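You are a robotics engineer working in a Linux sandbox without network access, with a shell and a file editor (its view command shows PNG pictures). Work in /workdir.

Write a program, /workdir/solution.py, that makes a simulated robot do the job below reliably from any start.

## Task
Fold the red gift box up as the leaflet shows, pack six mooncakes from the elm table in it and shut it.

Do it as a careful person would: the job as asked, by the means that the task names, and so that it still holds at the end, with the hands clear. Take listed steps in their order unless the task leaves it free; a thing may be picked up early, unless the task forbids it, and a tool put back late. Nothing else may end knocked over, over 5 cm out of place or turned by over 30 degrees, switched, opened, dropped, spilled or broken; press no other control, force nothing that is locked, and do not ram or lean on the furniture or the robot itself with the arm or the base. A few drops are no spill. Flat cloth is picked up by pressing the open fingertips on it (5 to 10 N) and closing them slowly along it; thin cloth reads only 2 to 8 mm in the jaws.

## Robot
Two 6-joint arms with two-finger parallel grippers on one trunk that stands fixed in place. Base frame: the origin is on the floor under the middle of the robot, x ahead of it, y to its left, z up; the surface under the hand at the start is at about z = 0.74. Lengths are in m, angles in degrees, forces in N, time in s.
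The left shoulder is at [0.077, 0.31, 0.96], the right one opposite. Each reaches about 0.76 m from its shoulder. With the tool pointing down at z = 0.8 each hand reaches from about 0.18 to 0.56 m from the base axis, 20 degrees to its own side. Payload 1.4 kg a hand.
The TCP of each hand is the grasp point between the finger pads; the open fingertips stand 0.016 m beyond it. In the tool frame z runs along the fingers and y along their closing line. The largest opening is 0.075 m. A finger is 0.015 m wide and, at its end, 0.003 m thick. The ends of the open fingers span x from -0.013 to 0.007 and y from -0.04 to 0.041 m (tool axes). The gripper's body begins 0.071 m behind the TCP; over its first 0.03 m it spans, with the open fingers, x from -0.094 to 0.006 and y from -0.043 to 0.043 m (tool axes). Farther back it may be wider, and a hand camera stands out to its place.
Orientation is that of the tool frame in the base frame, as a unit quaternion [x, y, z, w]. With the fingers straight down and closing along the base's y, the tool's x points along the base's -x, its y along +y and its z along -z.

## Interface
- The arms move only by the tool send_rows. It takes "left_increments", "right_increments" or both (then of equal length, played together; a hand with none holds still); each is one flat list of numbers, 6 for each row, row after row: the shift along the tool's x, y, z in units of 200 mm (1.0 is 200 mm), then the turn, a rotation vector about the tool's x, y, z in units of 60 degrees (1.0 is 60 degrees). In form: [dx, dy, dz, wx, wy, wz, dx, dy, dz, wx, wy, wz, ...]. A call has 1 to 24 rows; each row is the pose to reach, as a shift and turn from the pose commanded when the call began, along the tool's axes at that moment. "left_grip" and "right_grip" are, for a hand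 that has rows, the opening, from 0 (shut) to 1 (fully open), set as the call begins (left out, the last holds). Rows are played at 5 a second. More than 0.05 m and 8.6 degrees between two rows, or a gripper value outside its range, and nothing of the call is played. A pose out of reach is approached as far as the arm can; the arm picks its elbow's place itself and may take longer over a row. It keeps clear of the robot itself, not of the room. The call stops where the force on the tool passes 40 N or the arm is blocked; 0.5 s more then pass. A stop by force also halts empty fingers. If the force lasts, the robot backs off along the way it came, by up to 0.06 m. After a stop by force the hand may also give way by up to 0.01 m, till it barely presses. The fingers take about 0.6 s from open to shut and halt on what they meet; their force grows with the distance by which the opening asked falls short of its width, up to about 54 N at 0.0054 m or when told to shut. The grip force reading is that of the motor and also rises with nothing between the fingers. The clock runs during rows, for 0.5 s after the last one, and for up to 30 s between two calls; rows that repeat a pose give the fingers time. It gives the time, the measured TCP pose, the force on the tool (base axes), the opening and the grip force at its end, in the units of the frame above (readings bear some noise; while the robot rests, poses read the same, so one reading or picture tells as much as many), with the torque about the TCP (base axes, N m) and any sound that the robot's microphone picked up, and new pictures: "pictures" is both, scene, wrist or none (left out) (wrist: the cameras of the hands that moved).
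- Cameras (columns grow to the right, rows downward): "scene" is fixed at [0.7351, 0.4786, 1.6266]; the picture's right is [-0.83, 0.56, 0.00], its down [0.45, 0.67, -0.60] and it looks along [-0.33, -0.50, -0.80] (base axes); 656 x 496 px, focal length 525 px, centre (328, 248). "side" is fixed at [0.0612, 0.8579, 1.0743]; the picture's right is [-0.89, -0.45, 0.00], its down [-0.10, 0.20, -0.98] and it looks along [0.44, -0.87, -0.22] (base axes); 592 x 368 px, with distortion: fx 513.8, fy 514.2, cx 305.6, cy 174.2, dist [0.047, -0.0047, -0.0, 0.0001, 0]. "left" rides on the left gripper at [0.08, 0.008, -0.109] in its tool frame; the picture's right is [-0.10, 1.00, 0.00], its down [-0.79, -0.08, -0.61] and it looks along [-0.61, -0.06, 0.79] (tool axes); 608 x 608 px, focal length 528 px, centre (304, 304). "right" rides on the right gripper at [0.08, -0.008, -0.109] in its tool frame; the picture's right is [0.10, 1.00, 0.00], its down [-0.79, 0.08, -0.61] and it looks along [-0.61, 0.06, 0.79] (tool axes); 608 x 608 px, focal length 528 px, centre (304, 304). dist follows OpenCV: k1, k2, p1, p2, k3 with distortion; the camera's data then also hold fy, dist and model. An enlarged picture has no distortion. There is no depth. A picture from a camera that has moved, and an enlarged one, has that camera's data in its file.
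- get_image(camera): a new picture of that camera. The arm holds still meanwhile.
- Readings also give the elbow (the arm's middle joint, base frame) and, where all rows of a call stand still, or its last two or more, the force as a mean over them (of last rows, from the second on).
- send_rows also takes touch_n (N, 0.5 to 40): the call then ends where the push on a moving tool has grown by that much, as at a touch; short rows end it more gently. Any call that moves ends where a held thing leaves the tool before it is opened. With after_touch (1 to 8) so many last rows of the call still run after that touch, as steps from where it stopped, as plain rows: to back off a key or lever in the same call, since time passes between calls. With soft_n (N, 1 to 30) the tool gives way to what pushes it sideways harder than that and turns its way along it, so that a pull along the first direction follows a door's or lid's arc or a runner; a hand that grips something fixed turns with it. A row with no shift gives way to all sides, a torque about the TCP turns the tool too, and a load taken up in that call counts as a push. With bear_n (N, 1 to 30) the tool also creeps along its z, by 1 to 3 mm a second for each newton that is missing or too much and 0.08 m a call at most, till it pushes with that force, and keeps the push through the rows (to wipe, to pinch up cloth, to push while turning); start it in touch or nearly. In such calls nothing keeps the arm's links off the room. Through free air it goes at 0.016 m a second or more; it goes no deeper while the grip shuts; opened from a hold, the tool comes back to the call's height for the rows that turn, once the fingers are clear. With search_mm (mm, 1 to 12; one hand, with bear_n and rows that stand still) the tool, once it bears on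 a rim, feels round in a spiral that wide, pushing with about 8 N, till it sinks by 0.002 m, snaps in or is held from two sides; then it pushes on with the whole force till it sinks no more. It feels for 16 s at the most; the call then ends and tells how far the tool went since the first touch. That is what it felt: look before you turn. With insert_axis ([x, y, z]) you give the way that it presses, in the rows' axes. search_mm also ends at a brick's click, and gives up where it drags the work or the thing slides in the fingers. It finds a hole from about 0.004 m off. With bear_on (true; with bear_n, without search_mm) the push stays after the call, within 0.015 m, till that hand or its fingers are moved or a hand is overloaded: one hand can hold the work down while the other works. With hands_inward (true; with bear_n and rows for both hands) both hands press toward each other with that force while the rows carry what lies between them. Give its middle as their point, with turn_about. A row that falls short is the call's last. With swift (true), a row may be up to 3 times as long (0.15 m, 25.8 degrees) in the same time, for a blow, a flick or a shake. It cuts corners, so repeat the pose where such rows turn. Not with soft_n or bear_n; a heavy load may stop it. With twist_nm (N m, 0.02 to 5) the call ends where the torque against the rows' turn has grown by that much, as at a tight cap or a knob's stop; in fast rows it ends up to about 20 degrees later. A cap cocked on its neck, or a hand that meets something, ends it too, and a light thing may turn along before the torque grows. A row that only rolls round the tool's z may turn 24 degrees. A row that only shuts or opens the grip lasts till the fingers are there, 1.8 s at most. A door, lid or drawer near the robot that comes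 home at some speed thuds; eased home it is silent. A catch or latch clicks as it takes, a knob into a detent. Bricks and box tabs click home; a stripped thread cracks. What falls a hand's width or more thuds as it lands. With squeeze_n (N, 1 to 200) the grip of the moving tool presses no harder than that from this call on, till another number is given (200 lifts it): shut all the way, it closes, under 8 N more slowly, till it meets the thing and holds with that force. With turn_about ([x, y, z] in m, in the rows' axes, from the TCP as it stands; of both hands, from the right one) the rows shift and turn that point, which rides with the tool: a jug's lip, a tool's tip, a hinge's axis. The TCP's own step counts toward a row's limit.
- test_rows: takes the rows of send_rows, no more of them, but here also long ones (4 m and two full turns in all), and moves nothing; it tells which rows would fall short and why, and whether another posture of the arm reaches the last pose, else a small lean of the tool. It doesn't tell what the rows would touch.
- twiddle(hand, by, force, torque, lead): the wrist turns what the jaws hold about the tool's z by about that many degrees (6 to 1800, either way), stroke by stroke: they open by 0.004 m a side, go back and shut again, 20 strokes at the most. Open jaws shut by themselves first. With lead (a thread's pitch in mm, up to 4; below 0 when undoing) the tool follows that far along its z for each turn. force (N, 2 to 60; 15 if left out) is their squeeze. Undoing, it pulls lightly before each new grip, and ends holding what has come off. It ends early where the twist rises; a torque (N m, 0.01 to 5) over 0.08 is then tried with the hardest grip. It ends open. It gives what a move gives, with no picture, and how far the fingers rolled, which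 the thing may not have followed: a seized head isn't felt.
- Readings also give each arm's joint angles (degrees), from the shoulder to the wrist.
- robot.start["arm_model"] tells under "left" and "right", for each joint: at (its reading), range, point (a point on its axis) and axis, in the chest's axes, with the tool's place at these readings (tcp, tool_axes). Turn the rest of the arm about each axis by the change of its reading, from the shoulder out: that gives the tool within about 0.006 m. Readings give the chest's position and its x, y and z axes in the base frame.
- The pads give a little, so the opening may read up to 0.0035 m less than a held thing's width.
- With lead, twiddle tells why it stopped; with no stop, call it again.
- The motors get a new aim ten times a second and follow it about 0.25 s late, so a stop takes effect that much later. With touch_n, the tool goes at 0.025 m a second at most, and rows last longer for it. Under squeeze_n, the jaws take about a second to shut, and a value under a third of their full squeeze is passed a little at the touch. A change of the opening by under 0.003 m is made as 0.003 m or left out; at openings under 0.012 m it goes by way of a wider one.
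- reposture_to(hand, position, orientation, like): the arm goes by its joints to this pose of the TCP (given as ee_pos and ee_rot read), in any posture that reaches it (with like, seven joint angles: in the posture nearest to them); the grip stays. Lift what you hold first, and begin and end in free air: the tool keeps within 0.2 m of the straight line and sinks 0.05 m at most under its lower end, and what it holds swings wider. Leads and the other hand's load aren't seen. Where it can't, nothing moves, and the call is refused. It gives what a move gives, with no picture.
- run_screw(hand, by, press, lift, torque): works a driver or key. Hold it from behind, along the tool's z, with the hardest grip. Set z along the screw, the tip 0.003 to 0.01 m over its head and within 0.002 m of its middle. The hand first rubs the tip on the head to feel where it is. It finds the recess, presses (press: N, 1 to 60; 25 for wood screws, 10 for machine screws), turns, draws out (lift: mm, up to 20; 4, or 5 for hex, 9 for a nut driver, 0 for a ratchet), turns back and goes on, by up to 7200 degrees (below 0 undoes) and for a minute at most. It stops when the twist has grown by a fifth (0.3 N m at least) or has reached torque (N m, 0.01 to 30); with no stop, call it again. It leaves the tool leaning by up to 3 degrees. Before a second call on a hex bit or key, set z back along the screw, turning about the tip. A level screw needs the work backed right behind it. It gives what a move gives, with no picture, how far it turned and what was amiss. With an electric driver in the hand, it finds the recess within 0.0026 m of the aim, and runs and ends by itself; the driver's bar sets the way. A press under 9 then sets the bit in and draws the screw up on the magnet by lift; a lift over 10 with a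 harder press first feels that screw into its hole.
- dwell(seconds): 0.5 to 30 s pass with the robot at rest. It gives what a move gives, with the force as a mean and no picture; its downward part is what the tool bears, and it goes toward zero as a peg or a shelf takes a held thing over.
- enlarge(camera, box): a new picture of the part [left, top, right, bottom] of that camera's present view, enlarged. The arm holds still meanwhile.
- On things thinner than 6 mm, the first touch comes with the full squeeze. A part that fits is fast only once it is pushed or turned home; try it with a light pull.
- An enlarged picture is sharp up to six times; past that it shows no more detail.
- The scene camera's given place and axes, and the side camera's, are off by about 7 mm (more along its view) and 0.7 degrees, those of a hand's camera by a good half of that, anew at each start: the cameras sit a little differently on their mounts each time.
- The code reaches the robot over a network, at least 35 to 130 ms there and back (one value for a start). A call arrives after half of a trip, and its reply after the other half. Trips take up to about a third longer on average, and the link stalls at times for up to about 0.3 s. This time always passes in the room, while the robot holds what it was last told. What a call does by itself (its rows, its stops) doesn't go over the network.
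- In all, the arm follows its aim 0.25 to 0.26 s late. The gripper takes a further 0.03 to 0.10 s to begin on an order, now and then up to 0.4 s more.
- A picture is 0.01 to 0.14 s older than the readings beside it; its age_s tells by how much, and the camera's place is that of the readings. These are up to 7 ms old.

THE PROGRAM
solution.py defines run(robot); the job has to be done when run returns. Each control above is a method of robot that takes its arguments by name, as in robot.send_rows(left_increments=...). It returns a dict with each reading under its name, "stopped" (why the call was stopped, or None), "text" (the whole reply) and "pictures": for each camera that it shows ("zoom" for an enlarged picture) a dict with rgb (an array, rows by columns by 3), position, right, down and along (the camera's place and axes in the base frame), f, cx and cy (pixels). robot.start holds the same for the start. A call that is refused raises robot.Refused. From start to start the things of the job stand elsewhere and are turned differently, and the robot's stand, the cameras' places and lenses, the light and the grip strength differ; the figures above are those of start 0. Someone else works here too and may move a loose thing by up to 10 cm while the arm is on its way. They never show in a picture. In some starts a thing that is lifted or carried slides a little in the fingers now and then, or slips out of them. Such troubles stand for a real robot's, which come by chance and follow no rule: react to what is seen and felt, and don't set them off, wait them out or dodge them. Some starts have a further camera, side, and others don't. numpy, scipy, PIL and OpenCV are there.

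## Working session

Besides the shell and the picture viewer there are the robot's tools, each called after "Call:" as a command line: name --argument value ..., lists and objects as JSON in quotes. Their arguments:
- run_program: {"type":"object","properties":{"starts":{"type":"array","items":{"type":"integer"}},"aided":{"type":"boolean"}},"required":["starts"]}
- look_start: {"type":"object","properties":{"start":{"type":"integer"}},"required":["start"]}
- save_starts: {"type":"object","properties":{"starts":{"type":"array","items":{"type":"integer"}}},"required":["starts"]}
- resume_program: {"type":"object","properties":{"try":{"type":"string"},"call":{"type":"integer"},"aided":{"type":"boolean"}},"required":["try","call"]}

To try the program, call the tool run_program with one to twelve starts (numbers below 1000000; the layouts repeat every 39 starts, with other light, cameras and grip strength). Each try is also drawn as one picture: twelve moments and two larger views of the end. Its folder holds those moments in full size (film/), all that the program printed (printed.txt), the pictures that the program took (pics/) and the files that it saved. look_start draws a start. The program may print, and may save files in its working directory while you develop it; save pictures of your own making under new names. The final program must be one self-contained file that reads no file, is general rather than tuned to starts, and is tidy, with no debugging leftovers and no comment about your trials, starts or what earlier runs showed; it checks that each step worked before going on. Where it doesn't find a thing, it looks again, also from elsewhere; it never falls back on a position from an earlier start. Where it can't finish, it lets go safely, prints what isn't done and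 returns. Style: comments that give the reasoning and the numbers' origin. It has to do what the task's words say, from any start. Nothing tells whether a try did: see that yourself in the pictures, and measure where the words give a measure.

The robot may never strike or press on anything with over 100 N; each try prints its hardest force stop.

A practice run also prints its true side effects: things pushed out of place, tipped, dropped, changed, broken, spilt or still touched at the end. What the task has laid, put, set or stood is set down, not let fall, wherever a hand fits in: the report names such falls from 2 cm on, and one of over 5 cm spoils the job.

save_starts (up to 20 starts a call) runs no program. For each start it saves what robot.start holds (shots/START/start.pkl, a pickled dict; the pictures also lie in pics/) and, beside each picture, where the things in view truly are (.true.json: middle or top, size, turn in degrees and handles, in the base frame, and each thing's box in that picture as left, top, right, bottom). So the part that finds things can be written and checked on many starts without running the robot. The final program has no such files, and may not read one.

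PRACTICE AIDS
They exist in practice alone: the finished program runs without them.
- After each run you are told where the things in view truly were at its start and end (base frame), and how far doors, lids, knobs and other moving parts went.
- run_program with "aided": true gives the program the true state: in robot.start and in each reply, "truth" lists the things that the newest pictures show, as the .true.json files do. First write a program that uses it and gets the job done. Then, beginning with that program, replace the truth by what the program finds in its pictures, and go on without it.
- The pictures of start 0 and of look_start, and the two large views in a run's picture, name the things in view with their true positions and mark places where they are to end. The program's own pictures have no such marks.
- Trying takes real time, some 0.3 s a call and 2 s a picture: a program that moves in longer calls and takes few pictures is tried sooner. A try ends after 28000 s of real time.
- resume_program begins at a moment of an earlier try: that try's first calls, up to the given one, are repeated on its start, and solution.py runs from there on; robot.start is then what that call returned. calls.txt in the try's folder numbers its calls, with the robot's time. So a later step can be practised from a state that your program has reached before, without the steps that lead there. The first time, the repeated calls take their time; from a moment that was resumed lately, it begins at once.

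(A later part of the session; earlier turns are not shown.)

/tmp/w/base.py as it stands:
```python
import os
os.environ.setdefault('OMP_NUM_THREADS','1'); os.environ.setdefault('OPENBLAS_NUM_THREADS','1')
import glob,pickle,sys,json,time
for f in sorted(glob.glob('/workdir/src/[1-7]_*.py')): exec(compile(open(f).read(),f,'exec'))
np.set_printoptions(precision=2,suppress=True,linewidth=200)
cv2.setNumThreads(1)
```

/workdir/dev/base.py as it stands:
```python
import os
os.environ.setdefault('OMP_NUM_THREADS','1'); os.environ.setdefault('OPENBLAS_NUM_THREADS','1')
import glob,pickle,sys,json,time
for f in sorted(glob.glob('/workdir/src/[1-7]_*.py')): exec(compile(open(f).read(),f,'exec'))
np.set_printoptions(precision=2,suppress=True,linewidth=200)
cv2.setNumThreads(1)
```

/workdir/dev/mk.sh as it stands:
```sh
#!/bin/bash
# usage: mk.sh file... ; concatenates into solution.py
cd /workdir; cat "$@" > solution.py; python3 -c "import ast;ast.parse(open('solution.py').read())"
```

```bash
cd /workdir; sed -n 1,300p src/5_cell.py
```

```text
# ------------------------------------------------------------------------------------------------
# Moving the arms. Their joints are springs, so a push is asked for by commanding the joints beyond
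# where they are to be. A pace is the most that a row may shift, turn, and change a joint.

QUICK, STEADY, SLOW, CREEP = (0.043, 7.6, 20), (0.02, 6.5, 12), (0.011, 5, 4), (0.006, 3, 3)
MOST_ROWS = 24
FULL_SQUEEZE = 200
# The room that a ball should have: the farther from the fingertips, the more an error of angle tells.
NEED = np.r_[np.interp(length(HAND[:, :3]), [0.01, 0.1], [0.002, 0.012]), np.full(len(ARM_RADII), 0.015)]
IS_FINGER, IS_END = (np.pad(flags, (0, len(ARM_RADII))) for flags in (JAW_OF != 0, FINGER_END))
ARMS_APART = 0.04
STRETCHED, SETTLING = 50, 3.5  # with its elbow straighter than this, an arm takes seconds to come to rest
ALL = slice(None)


def other(side):
    return SIDES[side == "left"]


class Key:
    """A pose of the fingertips in the box frame.

    With it go the opening, a push (at a point of the tip frame), the carton's shape meanwhile (its
    changed creases and the floor's motion), and the panels that the fingers may touch.
    """

    def __init__(self, T, width=0.0, force=NONE, at=NONE, folds=(), touch=(), floor=np.eye(4)):
        self.T, self.width, self.force, self.at = T, width, np.asarray(force, float), at
        self.folds, self.touch, self.floor = dict(folds), touch, floor

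    def but(self, by=NONE, back=0.0, **changes):
        """This key shifted, drawn back along the fingers, or otherwise changed."""
        return Key(**{**vars(self), "T": shift(by) @ self.T @ shift(-back * Z), **changes})

    def slack(self, by=NONE, back=0.0, **changes):
        return self.but(by, back, force=NONE, **changes)


class Batch:
    """Keys side by side as arrays."""

    def __init__(self, keys, folds):
        self.T, self.width, self.force, self.at, self.floor = (
            np.array([getattr(key, name) for key in keys]) for name in ("T", "width", "force", "at", "floor"))
        self.angles = np.array([list({**folds, **key.folds}.values()) for key in keys])
        self.touch = np.array([[name in key.touch for name in NAMES] for key in keys])

    def from_carton(self, centres, which, balls=ALL, berth=0):
        """For these keys, the least margin of balls (in the box frame) from the panels and the table."""
        margins, berth = [], np.broadcast_to(berth, len(which))
        for part in np.array_split(np.arange(len(which)), len(which) // 100 + 1):
            index, at = which[part], centres[part]
            touch = self.touch[index, :, None]
            gaps = from_panels(self.floor[index, None] @ fold(self.angles[index]), at)
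            gaps[touch & IS_FINGER[balls] | touch.any(1, keepdims=True) & IS_END[balls]] = 1
            gaps = np.minimum(gaps.min(1) - berth[part, None], np.where(IS_END[balls], 1, at[..., 2]))
            margins.append(((gaps - RADII[balls]) / NEED[balls]).min(1))
        return np.concatenate(margins)


class Hand:
    """An arm's latest readings, the pose that it has been told, and the joint angles meant by that."""

    def __init__(self, side, chain, start):
        self.side, self.chain = side, chain
        self.sign = np.sign(chain.point[0, 1])
        self.update(start)
        self.anchor()

    def update(self, reply):
        position, quaternion, self.width, self.squeeze = (
            reply[f"{self.side}_{name}"] for name in ("ee_pos", "ee_rot", "width", "grasp_force"))
        self.read = pose(Rotation.from_quat(quaternion).as_matrix(), position)
        q = self.chain.joints(self.read)
        self.q = q if np.isfinite(q).all() else np.array(reply[f"{self.side}_joint angles"])[Chain.USED]

    def anchor(self):
        """Rows are relative, so taking the reading in free air for the command cancels sag and friction."""
        self.command = self.aim = self.q

    def rows(self, path):
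        steps = inverse(self.chain.forward(self.command)[0]) @ self.chain.forward(path)[0]
        return np.hstack([steps[:, :3, 3] / 0.2, rotvec(steps) / np.radians(60)]).ravel().tolist()

    def rows_needed(self, a, b, pace):
        T = self.chain.forward(np.linspace(a, b, 9))[0]
        steps = inverse(T[:-1]) @ T[1:]
        sizes = 8 * length(steps[:, :3, 3]).max(), 8 * np.degrees(length(rotvec(steps))).max(), abs(b - a).max()
        return max(1, int(np.ceil(max(np.divide(sizes, pace)))))

    def slack(self, q, command):
        """The margin to the lag at which the arm counts as blocked: 0.125 m or 20.5 degrees at the tool."""
        lag = inverse(self.chain.forward(q)[0]) @ self.chain.forward(command)[0]
        return np.minimum((0.125 - length(lag[:, :3, 3])) / 0.015, (20.5 - np.degrees(length(rotvec(lag)))) / 3)

    def spare(self, q):
        """The margin to the joints' stops; a stretched elbow and a straight wrist are avoided too."""
        spare = np.minimum(q - self.chain.range[:, 0], self.chain.range[:, 1] - q)
        return np.nan_to_num(((spare - [3, 3, 12, 3, 8, 3]) / [12, 12, 25, 12, 12, 12]).min(-1), nan=-9)


class Cell:
    """The robot, and all that it knows of the things before it."""

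    def __init__(self, robot):
        self.robot, start = robot, robot.start
        chest = pose(np.transpose(start["chest axes"]), start["chest position"])
        self.hands = {side: Hand(side, Chain(start["arm_model"][side], chest), start) for side in SIDES}
        self.belief, self.room = Belief(), Room()
        views = {name: View(start["pictures"][name], self.hands, name) for name in ("scene", *SIDES)}
        self.mounts = {side: views[side].mount for side in SIDES}
        self.scene = views["scene"]
        self.belief.discover([self.belief.admit(view) for view in views.values()])
        self.clicks, self.goes, self.tried = 0, collections.Counter(), collections.Counter()

    def call(self, name, **arguments):
        try:
            reply = getattr(self.robot, name)(**arguments)
        except self.robot.Refused as refusal:
            raise Trouble(f"the robot refused a call: {refusal}") from refusal
        for side, hand in self.hands.items():
            if f"{side}_ee_pos" in reply:
                hand.update(reply)
        self.clicks += str(reply.get("heard")).count("click")
        return reply

    def wait(self, seconds):
        self.call("dwell", seconds=seconds)

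    # -- Between the box frame and the joints

    def tip(self, side):
        """Where the fingertips truly are, in the box frame."""
        hand, belief = self.hands[side], self.belief
        T = hand.chain.forward(hand.q + belief.joint_errors(hand, hand.q))[0]
        return inverse(belief.box) @ nudge(belief[side, "base"]) @ T @ TIP

    def centres(self, side, q, width):
        """The true centres of an arm's balls at joint readings."""
        hand = self.hands[side]
        centres = body_centres(hand.chain, q + self.belief.joint_errors(hand, q), width)
        return apply(nudge(self.belief[side, "base"]), centres)

    def standing(self, side):
        """An arm's balls as the robot checks them: where it is, and where it has been told to be."""
        hand = self.hands[side]
        return body_centres(hand.chain, np.array([hand.q, hand.command]), hand.width)

    def joints(self, side, batch, box, beyond=0.0):
        """The joint readings at keys, and the commands that also give their pushes."""
        hand = self.hands[side]
        W = inverse(nudge(self.belief[side, "base"])) @ box @ batch.T
        q = hand.chain.joints(W @ inverse(TIP), beyond)
        _, points, axes = hand.chain.forward(q)
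        levers = cross(axes, apply(W, batch.at)[:, None] - points)
        q = q - self.belief.joint_errors(hand, q)
        return q, q + np.degrees((levers * rotate(box, batch.force)[:, None]).sum(-1) / STIFFNESS)

    def commands(self, side, keys):
        """A key that was planned at the end of the arm's reach may slip a little past it with the next picture."""
        return self.joints(side, Batch(keys, self.belief.folds), self.belief.box, 0.01)[1]

    def clearance(self, side, batch, which, box, q, command, cakes, berth=0):
        """The least margin from all things at each of these keys, and the balls that the robot checks.

        A berth is further room to keep in passing, as a panel may stand some degrees off.
        """
        centres = self.centres(side, q, batch.width[which])
        aimed = body_centres(self.hands[side].chain, command, batch.width[which])
        margins = [batch.from_carton(apply(inverse(box), centres), which, berth=berth),
                   ((from_trunk(aimed[:, :-4]) - RADII[:-4] - 0.006) / 0.02).min(1),
                   (length(aimed[:, len(HAND) - 1, None] - aimed[:, -3:]).min(1) - 0.08) / 0.03,  # camera to upper arm
                   ((from_cakes(centres, cakes) - RADII - np.reshape(berth, (-1, 1)) / 2) / (NEED + 0.002)).min(1),
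                   self.room.margin(centres)]
        return np.min(margins, 0), aimed

    # -- Rows

    def path(self, ends, pace):
        """Joint angles row by row, for one hand or both, through the same number of ends each."""
        paths = {side: [self.hands[side].command] for side in ends}
        for stage in zip(*ends.values()):
            count = max(self.hands[side].rows_needed(paths[side][-1], q, pace) for side, q in zip(ends, stage))
            for side, q in zip(ends, stage):
                paths[side] += list(np.linspace(paths[side][-1], q, count + 1)[1:])
        return {side: np.array(path[1:]) for side, path in paths.items()}

    def send(self, paths, options):
        """One call of rows. Gives the number of rows that are done."""
        rows = {f"{side}_increments": self.hands[side].rows(path) for side, path in paths.items()}
        reply = self.call("send_rows", **rows, **options)
        short = " ".join(text for name, text in reply.items() if "out of reach" in name)
        by = re.search(r"take that pose.*short by ([\d.]+) m and ([\d.]+) deg", short)
        if by and float(by[1]) < 0.005 and float(by[2]) < 5:
            short = ""
        row = re.search(r"row (\d+)", reply["stopped"] or short)
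        done = int(row[1]) - 1 if row else min(map(len, paths.values()))
        for side, path in paths.items() if done else ():
            self.hands[side].command = self.hands[side].aim = path[done - 1]
        if reply["stopped"]:
            # Any stop takes the push out of both hands.
            for hand in self.hands.values():
                hand.command = hand.q
        if short or reply["stopped"] and "left the tool" not in reply["stopped"]:
            raise Trouble(short or reply["stopped"])
        return done

    def play(self, paths, grips, holding=False, **options):
        """Play joint paths. Jaws that only slide off the card stop a call too; then it is taken up again."""
        before, grips, slips = {side: hand.q for side, hand in self.hands.items()}, dict(grips), 0
        for _ in range(12):
            count = min(map(len, paths.values()))
            options.update({f"{side}_grip": min(width / JAWS, 1.0) for side, width in grips.items()})
            done = self.send({side: path[:MOST_ROWS] for side, path in paths.items()}, options)
            if done == count:
                return
            paths = {side: path[done:] for side, path in paths.items()}
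            if done < MOST_ROWS:
                if holding:
                    raise Trouble("what was held has left the jaws")
                for side, hand in self.hands.items():
                    if side not in paths and abs(hand.aim - hand.command).max() > 1:
                        self.send(self.path({side: [before[side], hand.aim]}, STEADY), {})
                    elif side in paths and slips and grips.get(side, hand.width) > 0.01:
                        grips[side] = hand.width + 0.0035  # jaws that open aren't thought to hold anything
                paths, slips = self.path(paths, QUICK), slips + 1
        raise Trouble("a move was stopped again and again")

    def both(self, keys, pace=SLOW, hold=0, grips=(), **options):
        """Lead hands through keys, as many for each, and stay for some rows at the last."""
        self.belief.suspect(name for side in keys for key in keys[side] for name in key.folds)
        ends = {side: self.commands(side, keys[side]) for side in keys}
        if not all(np.isfinite(q).all() for q in ends.values()):
            raise Trouble("a pose is out of reach")
        paths = {side: np.vstack([path] + [path[-1]] * hold) for side, path in self.path(ends, pace).items()}
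        self.play(paths, grips, **options)

    def do(self, side, *keys, pace=STEADY, grip=None, **options):
        self.both({side: keys}, pace, grips={} if grip is None else {side: grip}, **options)

    def land(self, side, key):
        """Set the fingertips down before they push, or they would swing aside in the air."""
        self.do(side, key.slack(0.005 * Z), key.slack(-0.007 * Z), key, pace=SLOW)

    def pinch(self, side, key, thickness=CARD, squeeze=FULL_SQUEEZE):
        self.do(side, key, pace=CREEP, grip=0, squeeze_n=squeeze, hold=3 if squeeze == FULL_SQUEEZE else 8)
        self.check_grip(side, thickness)

    def check_grip(self, side, thickness=CARD):
        """The pads give, so a held thing reads somewhat thinner than it is."""
        if not max(0.3 * thickness, thickness - 0.009) < self.hands[side].width < thickness + 0.005:
            raise Trouble(f"the {side} jaws don't hold what they should")

    def let_go(self, side, key, width=0.026):
        self.do(side, key.slack(), grip=width, squeeze_n=FULL_SQUEEZE, hold=2)
        self.do(side, key.slack(back=0.05))

    # -- Through free air

    def route(self, side, key):
        """Rows to a key: straight by the joints where that is clear, else over the top or by the lookout."""
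        hand, here, rival = self.hands[side], self.tip(side), self.standing(other(side))
        width, box = max(hand.width, key.width), self.belief.box
        best = -np.inf, None
        for cost, height, aside in sorted((h + 0.15 * a, h, a) for h in (0, 0.08, 0.13, 0.19, 0.25) for a in (0, 1)):
            if best[0] > 0.8 - cost - 0.01:
                break
            stops = [Key(T).but(Z * (height - T[2, 3])) if height > T[2, 3] else None for T in (here, key.T)]
            stops = [stop for stop in (stops[0], aside and self.lookouts(side)[0], stops[1], key) if stop]
            ends = self.commands(side, stops)
            if not np.isfinite(ends[-1]).all():
                raise Trouble("a pose is out of reach")
            ends = {side: np.vstack([ends[:-1][hand.spare(ends[:-1]) > -0.2], ends[-1]])}
            probes = self.path(ends, (0.02, 10, 20))[side]
            probes = probes[1:-2] if len(probes) > 3 else probes[-1:]
            tips = (inverse(box) @ hand.chain.forward(probes)[0] @ TIP)[:, :3, 3]
            berth = np.clip(0.4 * cdist(tips, [here[:3, 3], key.T[:3, 3]]).min(1) - 0.006, 0, 0.02)
            margins, aimed = self.clearance(side, Batch([Key(key.T, width)], self.belief.folds), np.zeros(len(probes), int),
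                                            box, probes, probes, self.room.all_cakes(box), berth)
            score = min(margins.min(), between(aimed, rival) / ARMS_APART, 0.8) - cost
            if score > best[0]:
                best = score, ends
        return self.path(best[1], QUICK)[side]

    def travel(self, keys):
        """Bring hands to keys in free air: together where they keep apart, else one after the other."""
        keys = {side: key for side, key in keys.items() if abs(self.hands[side].width - key.width) > 0.004
                or not abs(self.commands(side, [key]) - self.hands[side].command).max() < 1.5}
        paths = {side: self.route(side, key) for side, key in keys.items()}
        if not paths:
            return
        count = max(map(len, paths.values())) + 1
        paths = {side: np.pad(path, ((0, count - len(path)), (0, 0)), "edge") for side, path in paths.items()}
        if len(paths) == 2:
            a, b = (body_centres(self.hands[side].chain, path, JAWS) for side, path in paths.items())
            gaps = list(map(between, a, b))
            if min(gaps) < min(2 * ARMS_APART, gaps[0], gaps[-1]) - 0.005:
                swap = min(between(a, b[0]), between(a[-1], b)) < min(between(a[0], b), between(a, b[-1]), ARMS_APART)
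```

```bash
cd /workdir; sed -n 301,570p src/5_cell.py
```

```text
                for side in list(keys)[::-1 if swap else 1]:
                    self.travel({side: keys[side]})
                return
        self.play(paths, {side: key.width for side, key in keys.items()}, squeeze_n=FULL_SQUEEZE)
        if min(self.hands[side].q[2] for side in keys) < STRETCHED:
            self.wait(SETTLING)
        for side in keys:
            self.hands[side].anchor()

    def back_off(self):
        """After any trouble: take the push away, open the jaws, and draw the fingers out the way they point."""
        for hand in self.hands.values():
            hand.aim = hand.command
        for side in sorted(SIDES, key=lambda side: -self.tip(side)[2, 3]):
            here = Key(self.tip(side))
            if here.T[2, 3] > 0.2:
                continue
            with contextlib.suppress(Trouble):
                self.do(side, here, grip=max(self.hands[side].width + 0.008, 0.024), squeeze_n=FULL_SQUEEZE, hold=2)
            for away in (here.but(back=0.06), here.but(0.06 * Z)):
                with contextlib.suppress(Trouble):
                    self.do(side, away)
                    self.hands[side].anchor()
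                    break

    # -- Looking

    def picture(self, camera):
        return View(self.call("get_image", camera=camera)["pictures"][camera], self.hands, camera)

    def close_up(self):
        """The scene camera's view of the carton and a hand's breadth around it."""
        camera = self.belief.camera(self.scene)[0]
        pixels = self.scene.project(camera, apply(self.belief.motions()[RIM_PANEL], RIM_AT))
        margin = 0.06 * self.scene.f / length(camera[:3, 3] - self.belief.box[:3, 3])
        box = np.r_[np.maximum(pixels.min(0) - margin, 0), np.minimum(pixels.max(0) + margin, self.scene.size)]
        if min(box[2:] - box[:2]) < 60:
            return self.picture("scene")
        return View(self.call("enlarge", camera="scene", box=box.tolist())["pictures"]["zoom"], self.hands, "scene")

    def gaze(self, side, position, target, roll=0):
        """The key with the fingertips at a place, and a target in the part of the picture that they leave free."""
        mount = inverse(TIP) @ self.mounts[side]
        own, eye = aim(rotate(mount, [0, -0.33, 1]), rotate(mount, Y)), position
        for _ in range(3):
            T = pose(aim(target - eye, Z) @ turn(Z, roll) @ own.T, position)
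            eye = apply(T, mount[:3, 3])
        return Key(inverse(self.belief.box) @ T, JAWS)

    def roomiest(self, side, keys, bonus=None, rival=None):
        """Keys in free air, best first, and clear of the other arm if they can be; none touches a thing."""
        batch, box = Batch(keys, self.belief.folds), self.belief.box
        q = self.joints(side, batch, box)[0]
        spare = self.hands[side].spare(q)
        which = np.flatnonzero(spare > 0)
        if not len(which):
            return []
        margins, centres = self.clearance(side, batch, which, box, q[which], q[which], self.room.all_cakes(box))
        margins = np.minimum(np.minimum(margins / 2, spare[which]), 1)
        gaps = [between(arm, rival) for arm in centres] if rival is not None else 1
        worth = margins + np.minimum(np.divide(gaps, ARMS_APART), 2) + (bonus(centres) if bonus else 0)
        return [keys[which[k]] for k in np.argsort(-worth, kind="stable") if margins[k] > 0.2]

    def lookouts(self, side, rival=None):
        """Places by the arm's own shoulder from which it sees the box, clear of what the other arm will sweep."""
        box, sign = self.belief.box, self.hands[side].sign
        keys = [self.gaze(side, np.array([x, sign * y, z]), apply(box, 0.04 * Y))
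                for z, x, y in grid((0.98, 1.05), (0.26, 0.32, 0.21), (0.25, 0.33, 0.18, 0.41))]
        eye = self.scene.given[:3, 3]
        sights = unit(apply(box, grid((-0.12, 0.12), (-0.14, 0, 0.14, 0.26), [0.02])) - eye)

        def bonus(centres):
            """The arm shouldn't hide the box from the scene camera either."""
            offsets = length(cross(sights[:, None, None], centres[:, COARSE] - eye))
            return (offsets > RADII[COARSE] + 0.015).all(-1).mean(0)

        return self.roomiest(side, keys, bonus, rival) or keys

    def look(self, went_well):
        """Stand back and find the box, its creases and the cakes; from other places too if need be."""
        for attempt in range(5):
            lookouts = {side: self.lookouts(side) for side in sorted(SIDES, key=lambda side: -self.tip(side)[2, 3])}
            try:
                self.travel({side: keys[attempt * 3 % len(keys)] for side, keys in lookouts.items()})
            except Trouble:
                self.back_off()
                continue
            views = [self.picture("scene") if attempt else self.close_up()] + [self.picture(side) for side in SIDES]
            trial = copy.deepcopy(self.belief)
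            if trial.follow([trial.admit(view) for view in views], 12 if went_well else 3) > 0.5 - 0.04 * attempt:
                self.belief = trial
                # Once the lid has been pushed over them, the cakes are out of sight and out of reach.
                for view in views if not self.goes["ShutLid"] else ():
                    self.room.notice(trial, view)
                return
        raise Trouble("the box can't be found")

    def seek_cakes(self):
        """While a cake is missing, look at the table part by part; an arm at its lookout hides what is below it."""
        room, choice = self.room, 5 * self.goes["search"]
        self.goes["search"] += 1
        for x, side in itertools.product((room.edge + 0.09, 0.56), SIDES[::-1]):
            if not room.missing:
                break
            sign = self.hands[side].sign
            target = np.array([x, sign * 0.28, TABLE])
            keys = self.roomiest(side, [self.gaze(side, target - 0.27 * heading(sign * azimuth, tilt), target, sign * roll)
                                        for azimuth, tilt, roll in grid((0, 30, 60, 90, 120), (35, 20), (0, 45, 90))])
            if keys:
                self.travel({other(side): self.lookouts(other(side))[0], side: keys[choice % len(keys)]})
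                for camera in (side, "scene"):
                    room.notice(self.belief, self.belief.admit(self.picture(camera)))

    def glance(self, side, load=0.0):
        """From close by, correct the hand's place against the box, and notice if someone has moved it.

        A load (given by its radius) hides some edges. It is carried over the tray's walls, which stand
        firm, so then most of the other edges have to fit; loose panels may stand some degrees off.
        """
        belief = self.belief
        belief.loosen(0.002, 0.5)
        for _ in range(2):
            view = belief.admit(self.picture(side))
            if load:
                view.mask(belief.camera(view)[0], (belief.box @ self.tip(side))[None, :3, 3], [load + 0.006])
            seen, due = belief.adjust(view, 0.012)
            if seen >= (0.7 * due if load else 0.35 * due - 4):
                return
            self.wait(SETTLING)
            self.hands[side].anchor()
        raise Trouble("the box isn't where it was")

    def calibrate(self):
        """Look at the flat blank from differently turned wrists, which shows each joint's true zero."""
        for _ in range(3):
            self.travel({side: self.lookouts(side)[0] for side in SIDES})
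            self.belief = belief = Belief()
            views = [belief.admit(self.picture(name)) for name in ("scene", *SIDES)]
            if belief.discover(views) < 0.35:
                continue
            first = belief.admit(self.close_up())
            belief.adjust(first, 0.05)
            for side in SIDES:
                box, sign = belief.box, self.hands[side].sign
                for azimuth, tilt, roll in ((-80, 35, 0), (-5, 35, -35), (-40, 55, 40)):
                    keys = [self.gaze(side, box[:3, 3] - distance * heading(sign * (azimuth + a), tilt + t),
                                      apply(box, 0.04 * Y), sign * (roll + r))
                            for distance, a, t, r in grid((0.23, 0.29), (0, -20, 20), (0, -12, 12), (0, -25, 25))]
                    for key in self.roomiest(side, keys, rival=self.standing(other(side)))[:1]:
                        with contextlib.suppress(Trouble):
                            self.travel({side: key})
                        views.append(self.picture(side))
                self.travel({side: self.lookouts(side)[0]})
            # The pictures only fit together if nobody has moved the blank meanwhile.
            last = belief.admit(self.close_up())
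            before, after = (np.divide(*np.sum(belief.support([view]), 1) + [0, 1]) for view in (first, last))
            if after < 0.7 * before:
                continue
            for side in SIDES:
                own = [view for view in views if view.hand and view.hand.side == side]
                belief.see_fingertips(own)
                for view in own:
                    belief.adjust(belief.admit(view), 0.05)
            self.room.survey(belief, views)
            for view in views:
                self.room.notice(belief, view)
            return
        raise Trouble("the flat box can't be found")


# ------------------------------------------------------------------------------------------------
# Choosing how to do a step. A task spans a grid of ways; each way is a list of keys, and its score
# is its least margin from joint stops and from things (1 is ample, 0 touches) less a cost.

Way = collections.namedtuple("Way", "score task side how swept")


class Task:
    sides, grid = SIDES, []
    helper = None               # what the other hand does meanwhile
    together = [(ALL, ALL)]     # which keys of the two fall in the same time
    place = (0.41, 0.01, 172)   # where both wrists reach round the box best, for this step and the next ones

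    def __init__(self, cell):
        self.cell, self.name = cell, type(self).__name__

    @property
    def folds(self):
        return self.cell.belief.folds

    def keys(self, *how):
        raise NotImplementedError

    def cost(self, *how):
        return 0.0

    def obstacles(self, box):
        return self.cell.room.all_cakes(box)

    def drafts(self):
        """What holds wherever the box stands: the ways' keys, their costs, and how the hand fits the carton."""
        hows = list(itertools.product(*self.grid))
        batch = Batch([key for how in hows for key in self.keys(*how)], self.folds)
        balls, index = COARSE[COARSE < len(HAND)], np.arange(len(batch.T))
        centres = hand_centres(batch.T, batch.width)
        fit = batch.from_carton(centres[:, balls], index, balls)
        return (hows, batch, index.reshape(len(hows), -1), fit.reshape(len(hows), -1).min(1),
                np.array([self.cost(*how) for how in hows]), centres[:, BULK])

    def ways(self, box, side, count, rival=None):
        """The best few ways for a hand, if need be beside the other arm; one that has failed counts for less."""
        cell, hand, (hows, batch, index, fit, costs, bulk) = self.cell, self.cell.hands[side], self.drafts
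        q, command = cell.joints(side, batch, box)
        # A fingertip can't land beside the table, whose edge is known to a centimetre or so.
        landing = np.where(batch.T[:, 2, 3] < 0.008, apply(box @ batch.T, batch.at)[:, 0] - cell.room.edge, 1)
        reach = np.min([hand.spare(q), hand.spare(command), (landing - 0.012) / 0.02], 0)
        hard = (reach > -1) & (length(batch.force) > 9)
        reach[hard] = np.minimum(reach[hard], hand.slack(q[hard], command[hard]))
        margins = rough = np.minimum(reach[index].min(1), fit)
        if rival is not None:
            gaps = cdist(apply(box, bulk).reshape(-1, 3), rival[:, 0, COARSE].mean(0)) - GIRTH[COARSE]
            gaps = (gaps.min(1).reshape(len(hows), -1, len(BULK)) - GIRTH[BULK]).min((1, 2))
            rough = np.minimum(margins, gaps / (2.5 * ARMS_APART))
        costs = costs + [0.25 * cell.tried[self.name, side, how] for how in hows]
        best = [k for k in np.argsort(costs - np.minimum(rough, 1) - 0.02 * np.minimum(rough, 3))[:count]
                if margins[k] > -1]
        if not best:
            return []
        which = index[best].ravel()
        clear, aimed = cell.clearance(side, batch, which, box, q[which], command[which], self.obstacles(box))
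        margins = np.minimum(margins[best], clear.reshape(len(best), -1).min(1))
        scores = np.minimum(margins, 1) + 0.02 * np.minimum(margins, 3) - costs[best]
        swept = np.concatenate([aimed, body_centres(hand.chain, q[which], batch.width[which])], 1)
        swept = swept.reshape(len(best), -1, 2, len(RADII), 3)
        return [Way(scores[k], self, side, hows[best[k]], swept[k]) for k in np.argsort(-scores)]

    def plan(self, box, count=40):
        """The best score with the box at a pose, the way that has it, and the helper's way."""
        best = -9, None, None
        for side in self.sides:
            ways = [way for way in self.ways(box, side, count) if way.score > best[0]]
            if ways and not self.helper:
                best = ways[0].score, ways[0], None
            elif ways:
                aids = self.helper.ways(box, other(side), count, ways[0].swept[self.together[0][0]])
                for way, aid in itertools.product(ways[:8], aids):
                    if min(way.score, aid.score) > best[0]:
                        gap = min(between(way.swept[own], aid.swept[its]) for own, its in self.together)
                        score = min(way.score, aid.score, gap / ARMS_APART)
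                        best = max(best, (score, way, aid), key=lambda plan: plan[0])
        return best

    def approach(self, way, aid):
        """Bring the hands to their first keys, let the helper take hold, and give the keys as now seen."""
        cell, idle = self.cell, other(way.side)
        cell.travel({idle: self.helper.keys(*aid.how)[0] if aid else cell.lookouts(idle, way.swept)[0],
                     way.side: self.keys(*way.how)[0]})
        if aid:
            cell.glance(aid.side)
            self.helper.take_hold(aid)
        cell.glance(way.side)
        return self.keys(*way.how)
```

```bash
cd /workdir; n=$(grep -n "^class Drag" src/6_steps.py | cut -d: -f1); sed -n "$((n-6)),\$p" src/6_steps.py
```

```text
def moved(key, motion, share, **changes):
    part = blend(on_table(0, 0, 0), shift(TABLE * Z) @ motion, share)
    part = shift(-TABLE * Z) @ part
    return key.but(T=part @ key.T, floor=part, **changes)


class Drag(Task):
    """The flat blank slides under the fingertips of both hands, though by less than half of their way."""

    sides = ("left",)
    PRESS, FOLLOWS, STRIDES = 7, 0.45, (2, 1.4, 0.8)

    def __init__(self, cell, goal, places=(-0.095, -0.05)):
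        super().__init__(cell)
        self.goal, self.motion = goal, inverse(cell.belief.box) @ goal
        self.grid = [places, (0, 0.05), (5, 20, 35), range(90, 271, 45), (0, 180)]
        self.helper = Drag(cell, goal, (0.2, 0.16)) if places[0] < 0 else None

    def keys(self, y, x, *lean):
        key = pressing([x, y, CARD], *lean, 0.03, self.PRESS, touch=("floor",) + FRONT + LID)
        way = apply(self.motion, key.T[:3, 3]) - key.T[:3, 3]
        pull = key.force + 0.4 * self.PRESS * way / max(length(way), 0.02)  # the table's friction
        end = moved(key, self.motion, 1)
        return [key.slack(0.05 * Z), key] + [moved(key, self.motion, u, force=pull) for u in (0.2, 0.6, 1)] + [end.slack(0.05 * Z)]

    def cost(self, y, x, tilt, azimuth, roll):
        return tilt / 200

    def do(self, way, aid):
        cell, keys = self.cell, {way.side: self.keys(*way.how), aid.side: self.helper.keys(*aid.how)}
        cell.travel({side: keys[side][0] for side in keys})
        cell.glance(way.side)
        cell.both({side: [k[1].slack(0.005 * Z), k[1].slack(-0.004 * Z), k[1]] for side, k in keys.items()})
        cell.both({side: k[2:5] for side, k in keys.items()}, (0.015, 6, 6), hold=1)
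        cell.both({side: [k[4].slack(), k[5]] for side, k in keys.items()}, STEADY)
        cell.belief.box = blend(cell.belief.box, self.goal, self.FOLLOWS)
        cell.belief.loosen(0.03)


class Carry(Task):
    """Once a wall stands, one hand slides the box by it."""

    FOLLOWS, STRIDES = 1, (1, 0.55)

    def __init__(self, cell, goal):
        super().__init__(cell)
        self.goal, self.motion = goal, inverse(cell.belief.box) @ goal
        walls = [("side", s) for s in (NEAR, FAR) if self.folds["side", s] > 15]
        self.grid = [["front"] if cell.belief.locked else walls, (0, -0.04, 0.04), SLANTS, FLIPS]

    def keys(self, wall, along, slant, flip):
        if wall == "front":
            above, down = Clamp(self.cell).keys(slant, flip, along)
            key = down
        else:
            bite = Bite(wall, along, slant, flip)
            down, key = astride(bite, self.folds), bite.held({wall: 90}, SIDE_HOLD)
            above = down.slack((0.065 - down.T[2, 3]) * Z)
        end = moved(key, self.motion, 1)
        return ([above, down] + [moved(key.but(0.002 * Z), self.motion, u) for u in (0, 0.33, 0.67, 1)]
                + [end, end.but(back=0.05, width=0.026)])

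    def cost(self, wall, along, slant, flip):
        return abs(slant) / 300 + 2 * abs(along) + 0.3 * (self.folds[wall] < 45)

    def do(self, way, aid):
        cell, side, keys, (wall, *how) = self.cell, way.side, self.approach(way, aid), way.how
        if wall == "front":
            cell.do(side, keys[1], hold=1)
            cell.pinch(side, keys[1], Clamp.THICKNESS)
        else:
            take_side(cell, side, Bite(wall, *how))
            cell.belief.expect({wall: max(self.folds[wall], 48)})
        cell.do(side, *keys[2:7], pace=(0.012, 4, 8), hold=2)
        cell.let_go(side, keys[6])
        cell.belief.box = self.goal
        cell.belief.loosen(0.01)


GOOD, AMPLE = 0.45, 0.65  # a plan that scores less is a reason for a move; one that scores more can't gain by it
PLACES = grid(np.arange(0.36, 0.52, 0.03), np.arange(-0.06, 0.13, 0.03), range(140, 213, 8))


def in_the_way(cell, goal):
    """The cakes that the box would touch as it slides to a pose.

    None where it would touch the leaflet or the wall, or where its middle would leave the table.
    """
    room, box = cell.room, cell.belief.box
    outline = apply(fold(np.degrees(cell.belief["folds"]))[RIM_PANEL[::3]], RIM_AT[::3])
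    poses = blend(box, goal, np.linspace(0, 1, 9))
    points = spread(poses, outline)

    def tight(gaps):
        return gaps[-1] <= min(0.012, gaps[0] + 0.002) or gaps.min() <= min(0.008, gaps[0] - 0.002)

    if tight(np.min([cdist(points[:, ::3].reshape(-1, 3), room.leaflet).reshape(9, -1).min(1) - 0.003,
                     points[..., 1].min(1) - room.end - 0.01,
                     points[..., 0].mean(1) - room.edge - 0.025, poses[:, 0, 3] - room.edge - 0.045], 0)):
        return None
    return [cake for cake in room.loose if tight(from_cakes(points, cake[None]).min(1))]


def better_place(cell, task, now):
    """A move of the box after which a task scores clearly better than now, as a task with its plan; else None.

    Where cakes bar the only good way, the task is to put one of them aside.
    """
    box, best, to_beat, tests, options = cell.belief.box, None, -1, 0, []
    here = np.array([*box[:2, 3], yaw_of(box) % 360])
    costs = (length((PLACES - task.place) / [0.4, 0.5, 200]) + length((PLACES - here) / [2, 2, 800])
             + 3 * np.maximum(cell.room.edge + 0.105 - PLACES[:, 0], 0))  # the floor had better not overhang
    for place, cost in zip(PLACES, costs):
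        goal = on_table(*place)
        cakes = in_the_way(cell, goal) if length((place - here) / [0.02, 0.02, 6]) >= 1 else None
        if cakes is not None and (not cakes or now < 0.2):
            options.append((cost + 0.3 * len(cakes), goal, cakes))
    mover = Drag if max(cell.belief.folds["side", s] for s in (NEAR, FAR)) < 15 else Carry
    for cost, goal, cakes in sorted(options, key=lambda option: option[0]):
        if AMPLE - cost <= to_beat or tests >= 90:
            break
        tests += 1
        with cell.room.without(cakes):
            score = min(task.plan(goal, 16)[0], AMPLE)
        for stride in mover.STRIDES if score > max(now + 0.12, to_beat + cost) else ():
            with cell.room.without(cakes):
                move = mover(cell, blend(box, goal, stride))
                plan = move.plan(box, 20)
            if cakes and plan[0] > 0.2:
                move = MoveCake(cell, cakes[:1], resting_places(cell, cakes[0], goal))
                plan = move.plan(box)
            if plan[0] > 0.2:
                worth = score - cost - (1 - stride * mover.FOLLOWS) / 3
                if worth > to_beat:
                    best, to_beat = (move, plan), worth
                break
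            tests += 3
    return best


# ------------------------------------------------------------------------------------------------
# The cakes. Held with the same tilt at both ends of its way, a cake is set down level.

CAKE_SQUEEZE = 4  # cakes keep a dent from 7 N on
TILTS = (-20, -10, 0, 8, 18, 30, 40, 46, 50)
# For a cake at the end of the arm's reach the fingertips stop short of its middle, and they stay higher
# to keep the camera off the table. That will do to draw it nearer, but not to pack it.
FAR_TILTS = (52, 53)
GRASPS = np.array([(-20, -2.5, 17), (46, 5, 17), (50, 3, 14), (52, -2, 12), (53, -7, 11)])  # tilt, mm beyond, mm down


class Put(Task):
    """The jaws round the upper part of a cake, whose top is given in the box frame."""

    place = FoldFlap.place

    def __init__(self, cell, top):
        self.cell, self.top, self.name = cell, top, (type(self).__name__, *np.round(top[:2], 1))
        self.grid = [TILTS if in_tray(top) else TILTS + FAR_TILTS, range(60, 301, 15)]
        self.by_tilt = {(side, way.how[0]): way for side in SIDES for way in self.ways(cell.belief.box, side, 120)[::-1]}

    def grasp(self, tilt, azimuth, width):
        beyond, down = (MM * np.interp(tilt, GRASPS[:, 0], values) for values in GRASPS.T[1:])
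        tip = self.top + beyond * heading(azimuth) - down * Z
        return Key(pose(aim(heading(azimuth, tilt), -heading(azimuth)), tip), width, touch=("floor",))

    def keys(self, *how):
        key = self.grasp(*how, 0.054)
        return [key.but(0.055 * Z), key.but(0.025 * Z), key]


class Pick(Put):
    def __init__(self, cell, cake):
        self.cake = cake
        with cell.room.without([cake]):
            super().__init__(cell, apply(inverse(cell.belief.box), cake))

    def keys(self, *how):
        key = self.grasp(*how, 0.068)
        return [key.but(0.012 * Z, back=0.078), key.but(0.024 * Z, back=0.008), key]

    def pairs(self, put):
        """The ways to take this cake and to set it down that go together, each with its score."""
        return [(min(way.score, put.by_tilt[tilt].score), way, put.by_tilt[tilt])
                for tilt, way in self.by_tilt.items() if tilt in put.by_tilt]


def carriage(cell, side, start, end):
    """Keys from over one place to over another, with their margin and their cost.

    A cake may slip, so it goes no higher than it and the hand have to, and what costs most is each
    stretch from which it would fall far: so it goes round the lid, and it stays over the table.
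    """
    box, folds, hand = cell.belief.box, cell.belief.folds, cell.hands[side]
    outline = apply(fold(np.degrees(cell.belief["folds"]))[RIM_PANEL], RIM_AT)
    cakes, rises, options = cell.room.all_cakes(box), np.arange(0, 0.13, 0.015), []
    tops, a, b = apply(inverse(box), cakes), start.T[:3, 3], end.T[:3, 3]

    def judge(shares, places, heights, berth):
        turns = turn(Z, shares * yaw_of(end.T @ inverse(start.T))) @ start.T[:3, :3]
        keys = [Key(T, 2 * CAKE_RADIUS) for T in pose(turns, np.column_stack([places, heights]))]
        batch = Batch(keys, folds)
        q = cell.joints(side, batch, box)[0]
        clear = cell.clearance(side, batch, np.arange(len(keys)), box, q, q, cakes, berth)[0]
        return np.fmin(hand.spare(q), clear), keys

    detours = [[(x, y), (x, b[1] + 0.15 * (y - b[1]))] for x, y in grid((0.17, -0.17), a[1] * np.array([1, 0.7, 0.4]))]
    for vias in [[], *detours]:
        corners = np.array([a[:2], *vias, b[:2]])
        run = np.r_[0, np.cumsum(length(np.diff(corners, axis=0)))]
        shares = np.linspace(0, 1, int(run[-1] / 0.02) + 2)
        places = np.column_stack([np.interp(shares * run[-1], run, corners[:, k]) for k in (0, 1)])
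        berth = np.minimum(0.25 * run[-1] * np.minimum(shares, 1 - shares), 0.012)
        # An arm that has just lifted hangs about 0.01 low; only at the walls has that been made up for.
        below = np.maximum(np.where(cdist(places, outline[:, :2]) < 0.04, outline[:, 2], 0).max(1),
                           np.where(cdist(places, tops[:, :2]) < 0.062, tops[:, 2], 0).max(1, initial=0) + 0.01)
        heights = (below + 0.008 + a[2])[:, None] + rises
        shares_, places_, berth_ = (np.repeat(values, len(rises), 0) for values in (shares, places, berth))
        margins = judge(shares_, places_, heights.ravel(), berth_)[0].reshape(heights.shape)
        lowest = np.argmax(margins > np.minimum(margins.max(1, keepdims=True) - 0.1, AMPLE), 1)
        heights = ndimage.maximum_filter1d(heights[:, 0] + rises[lowest], 3)
        margins, keys = judge(shares, places, heights, berth)
        off_table = apply(box, np.column_stack([places, heights]))[:, 0] < cell.room.edge + 0.01
        risk = np.clip((heights - a[2] - 0.035) / 0.03, off_table, 1).mean()
        options.append((margins.min(), run[-1] * (0.3 + 2 * risk), keys))
    return max(options, key=lambda option: min(option[0], AMPLE) - option[1])


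def resting_places(cell, cake, goal):
    """The nearest free places for a cake that an arm reaches well, clear of the box's way to a goal.

    Other things lie on the table's left part, so there only a place where a cake has been will do.
    """
    room, box = cell.room, cell.belief.box
    places = grid(np.arange(room.edge + 0.05, 0.62, 0.03), np.arange(room.end + 0.07, 0.2, 0.03), [cake[2]])
    places = np.vstack([places, *room.vacated])
    motions = blend(box, goal, np.linspace(0, 1, 5))[:, None] @ fold(np.degrees(cell.belief["folds"]))
    with room.without([cake]):
        gaps = np.min([from_panels(motions, places).min((0, 1)) - 0.055, from_cakes(places, room.all_cakes(box)) - 0.045,
                       cdist(places, room.leaflet).min(1) - 0.08, length(places - cake) - 0.04], 0)
    reach = length(abs(places[:, :2]) - [0.06, 0.3])  # from the nearer arm's foot
    order = np.argsort(length(places - cake) + 3 * np.maximum(abs(reach - 0.39) - 0.09, 0))
    return list(apply(inverse(box), places[order][gaps[order] > 0][:8]))


class MoveCake(Task):
    """Carry one of some cakes to one of some places, which are given in the box frame."""

    def __init__(self, cell, cakes, places):
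        super().__init__(cell)
        self.picks = [Pick(cell, cake) for cake in cakes]
        with cell.room.without(cakes if len(cakes) == 1 else []):
            self.puts = [Put(cell, place) for place in places]

    def course(self, way, aid):
        with self.cell.room.without([way.task.cake]):
            return carriage(self.cell, way.side, way.task.keys(*way.how)[2], aid.task.keys(*aid.how)[2])

    def plan(self, box, count=8):
        def worth(score, way, aid):
            """Cakes that lie far off need a flat hand, for which the box has room only early on."""
            return min(score, AMPLE) - abs(way.how[0] - 18) / 400 + 0.1 * way.task.cake[0]

        options = [(-9, -9, None, None)]
        pairs = [pair for pick in self.picks for put in self.puts for pair in pick.pairs(put)]
        for score, way, aid in sorted(pairs, key=lambda pair: -worth(*pair))[:count]:
            margin, cost, _ = self.course(way, aid)
            options.append((worth(min(score, margin), way, aid) - cost, min(score, margin), way, aid))
        return max(options, key=lambda option: option[0])[1:]

    def do(self, way, aid):
        cell, room, side, pick = self.cell, self.cell.room, way.side, way.task
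        cell.travel({other(side): cell.lookouts(other(side), np.concatenate([way.swept, aid.swept]))[0],
                     side: pick.keys(*way.how)[0]})
        room.notice(cell.belief, cell.belief.admit(cell.picture(side)))
        near = [cake for cake in room.loose if length(cake - pick.cake) < 0.025]
        if not near:
            raise Trouble("a cake isn't where it was")
        pick.cake, pick.top = near[0], apply(inverse(cell.belief.box), near[0])
        if not cell.hands[side].spare(cell.commands(side, pick.keys(*way.how))).min() > min(way.score, GOOD) - 0.1:
            # Seen from close by, the cake lies farther off and needs a flatter hand.
            pick = Pick(cell, pick.cake)
            pairs = [pair for pair in pick.pairs(aid.task) if pair[1].side == side and pair[0] > 0]
            if not pairs:
                raise Trouble("a cake is beyond reach")
            _, way, aid = max(pairs, key=lambda pair: pair[0])
            cell.travel({side: pick.keys(*way.how)[0]})
        picks, puts, keys = pick.keys(*way.how), aid.task.keys(*aid.how), self.course(way, aid)[2]
        cell.do(side, *picks[1:], pace=(0.014, 6, 8), hold=1)
        room.loose = [cake for cake in room.loose if cake is not pick.cake]
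        cell.pinch(side, picks[2], 2 * CAKE_RADIUS, CAKE_SQUEEZE)
        try:
            # A halt at the top of the last rise shows the sag, and the rows that follow make up for it.
            halt = max((k for k in range(1, len(keys)) if (keys[k].T - keys[k - 1].T)[2, 3] > 0.01), default=0)
            for stretch in (keys[:halt + 1], keys[halt:]):
                cell.do(side, *stretch, pace=(0.03, 7, 12), hold=1, holding=True)
                cell.hands[side].anchor()
            cell.check_grip(side, 2 * CAKE_RADIUS)
            if in_tray(aid.task.top):
                cell.glance(side, CAKE_RADIUS)
            cell.do(side, puts[2], pace=SLOW, hold=1, holding=True)
            if (cell.tip(side) - puts[2].T)[2, 3] > 0.016:
                raise Trouble("something is under the cake")
        except Trouble:
            # A cake that is still held goes back, or it would fall when the jaws open. Empty jaws need a second to shut.
            cell.wait(1)
            if cell.hands[side].width > 0.03:
                nearest = np.argmin([length((key.T - cell.tip(side))[:3, 3]) for key in keys])
                cell.do(side, *keys[nearest::-1], picks[2], hold=1)
            raise
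        cell.do(side, puts[2], grip=puts[2].width, squeeze_n=FULL_SQUEEZE, hold=2)
        if in_tray(aid.task.top):
            room.packed.append(aid.task.top)
        else:
            room.loose.append(apply(cell.belief.box, aid.task.top))
        room.vacated.append(pick.cake)
        cell.do(side, *puts[1::-1])


class Pack(MoveCake):
    """Bring a cake to the next free spot; one that has fallen into the box comes first."""

    def __init__(self, cell):
        room = cell.room
        strays = [cake for cake in room.loose if in_tray(apply(inverse(cell.belief.box), cake))]
        super().__init__(cell, strays[:1] or room.loose, room.free_spots()[:1])
        self.name = f"cake {len(room.packed) + 1}"

    def staging(self, now, wanted):
        """The move of a cake to a place from which it can be packed with a score, and its plan; else None."""
        cell, box = self.cell, self.cell.belief.box
        for pick in self.picks:
            places = [place for place in resting_places(cell, pick.cake, box)
                      if any(pair[0] > wanted for pair in Pick(cell, apply(box, place)).pairs(self.puts[0]))]
            move = MoveCake(cell, [pick.cake], places)
            plan = move.plan(box)
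            if plan[0] > max(now + 0.12, -0.3):
                return move, plan
        return None

    def detour(self, now):
        """Where no wrist can do it in one go: a move of a cake or of the box that helps, with its plan; else None."""
        put = self.puts[0]
        put.sides = sorted({way.side for pick in self.picks for way in pick.by_tilt.values() if way.score > 0}) or SIDES
        return (self.staging(now, max(now + 0.12, GOOD)) or better_place(self.cell, put, put.plan(self.cell.belief.box)[0])
                or self.staging(now, max(now + 0.12, 0)))
```

```bash
cd /workdir; cp -r src /tmp/src_1620; timeout 500 python3 dev/mock.py 16 3 2>&1 | tail -12; dev/mk.sh src/[1-7]_*.py; wc -l solution.py; python3 -m pyflakes solution.py 2>&1 | head; grep -n "open(\|pickle\|print(" solution.py
```

```text
== 16 box [0.449, 0.01] 182.0 edge 0.26 end -0.43 leaflet x 0.64 6 cakes
   Drag RaiseSides Carry sN sF Carry beN beF feN feF CreaseRim RollFront LiftLid Carry wF:0.4 Carry wN Carry flap c1 c2 c3 c4 c5 MoveCake c6 ShutLid PressLid
   sim 824 s, 343 calls, 126 pics, cpu 51
== 3 box [0.36, -0.035] 192.0 edge 0.15 end -0.54 leaflet x 0.52 6 cakes
   Drag RaiseSides sN sF Carry beN beF feN feF Carry CreaseRim RollFront LiftLid Carry wF:0.4 Carry wN flap c1 c2 c3 c4 c5 c6 ShutLid PressLid
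   sim 794 s, 322 calls, 119 pics, cpu 45
2693 solution.py
python3.13: No module named pyflakes
2684:                print(f"{task.name}: {trouble}")
2693:        print(f"Not done: {trouble}.")
```

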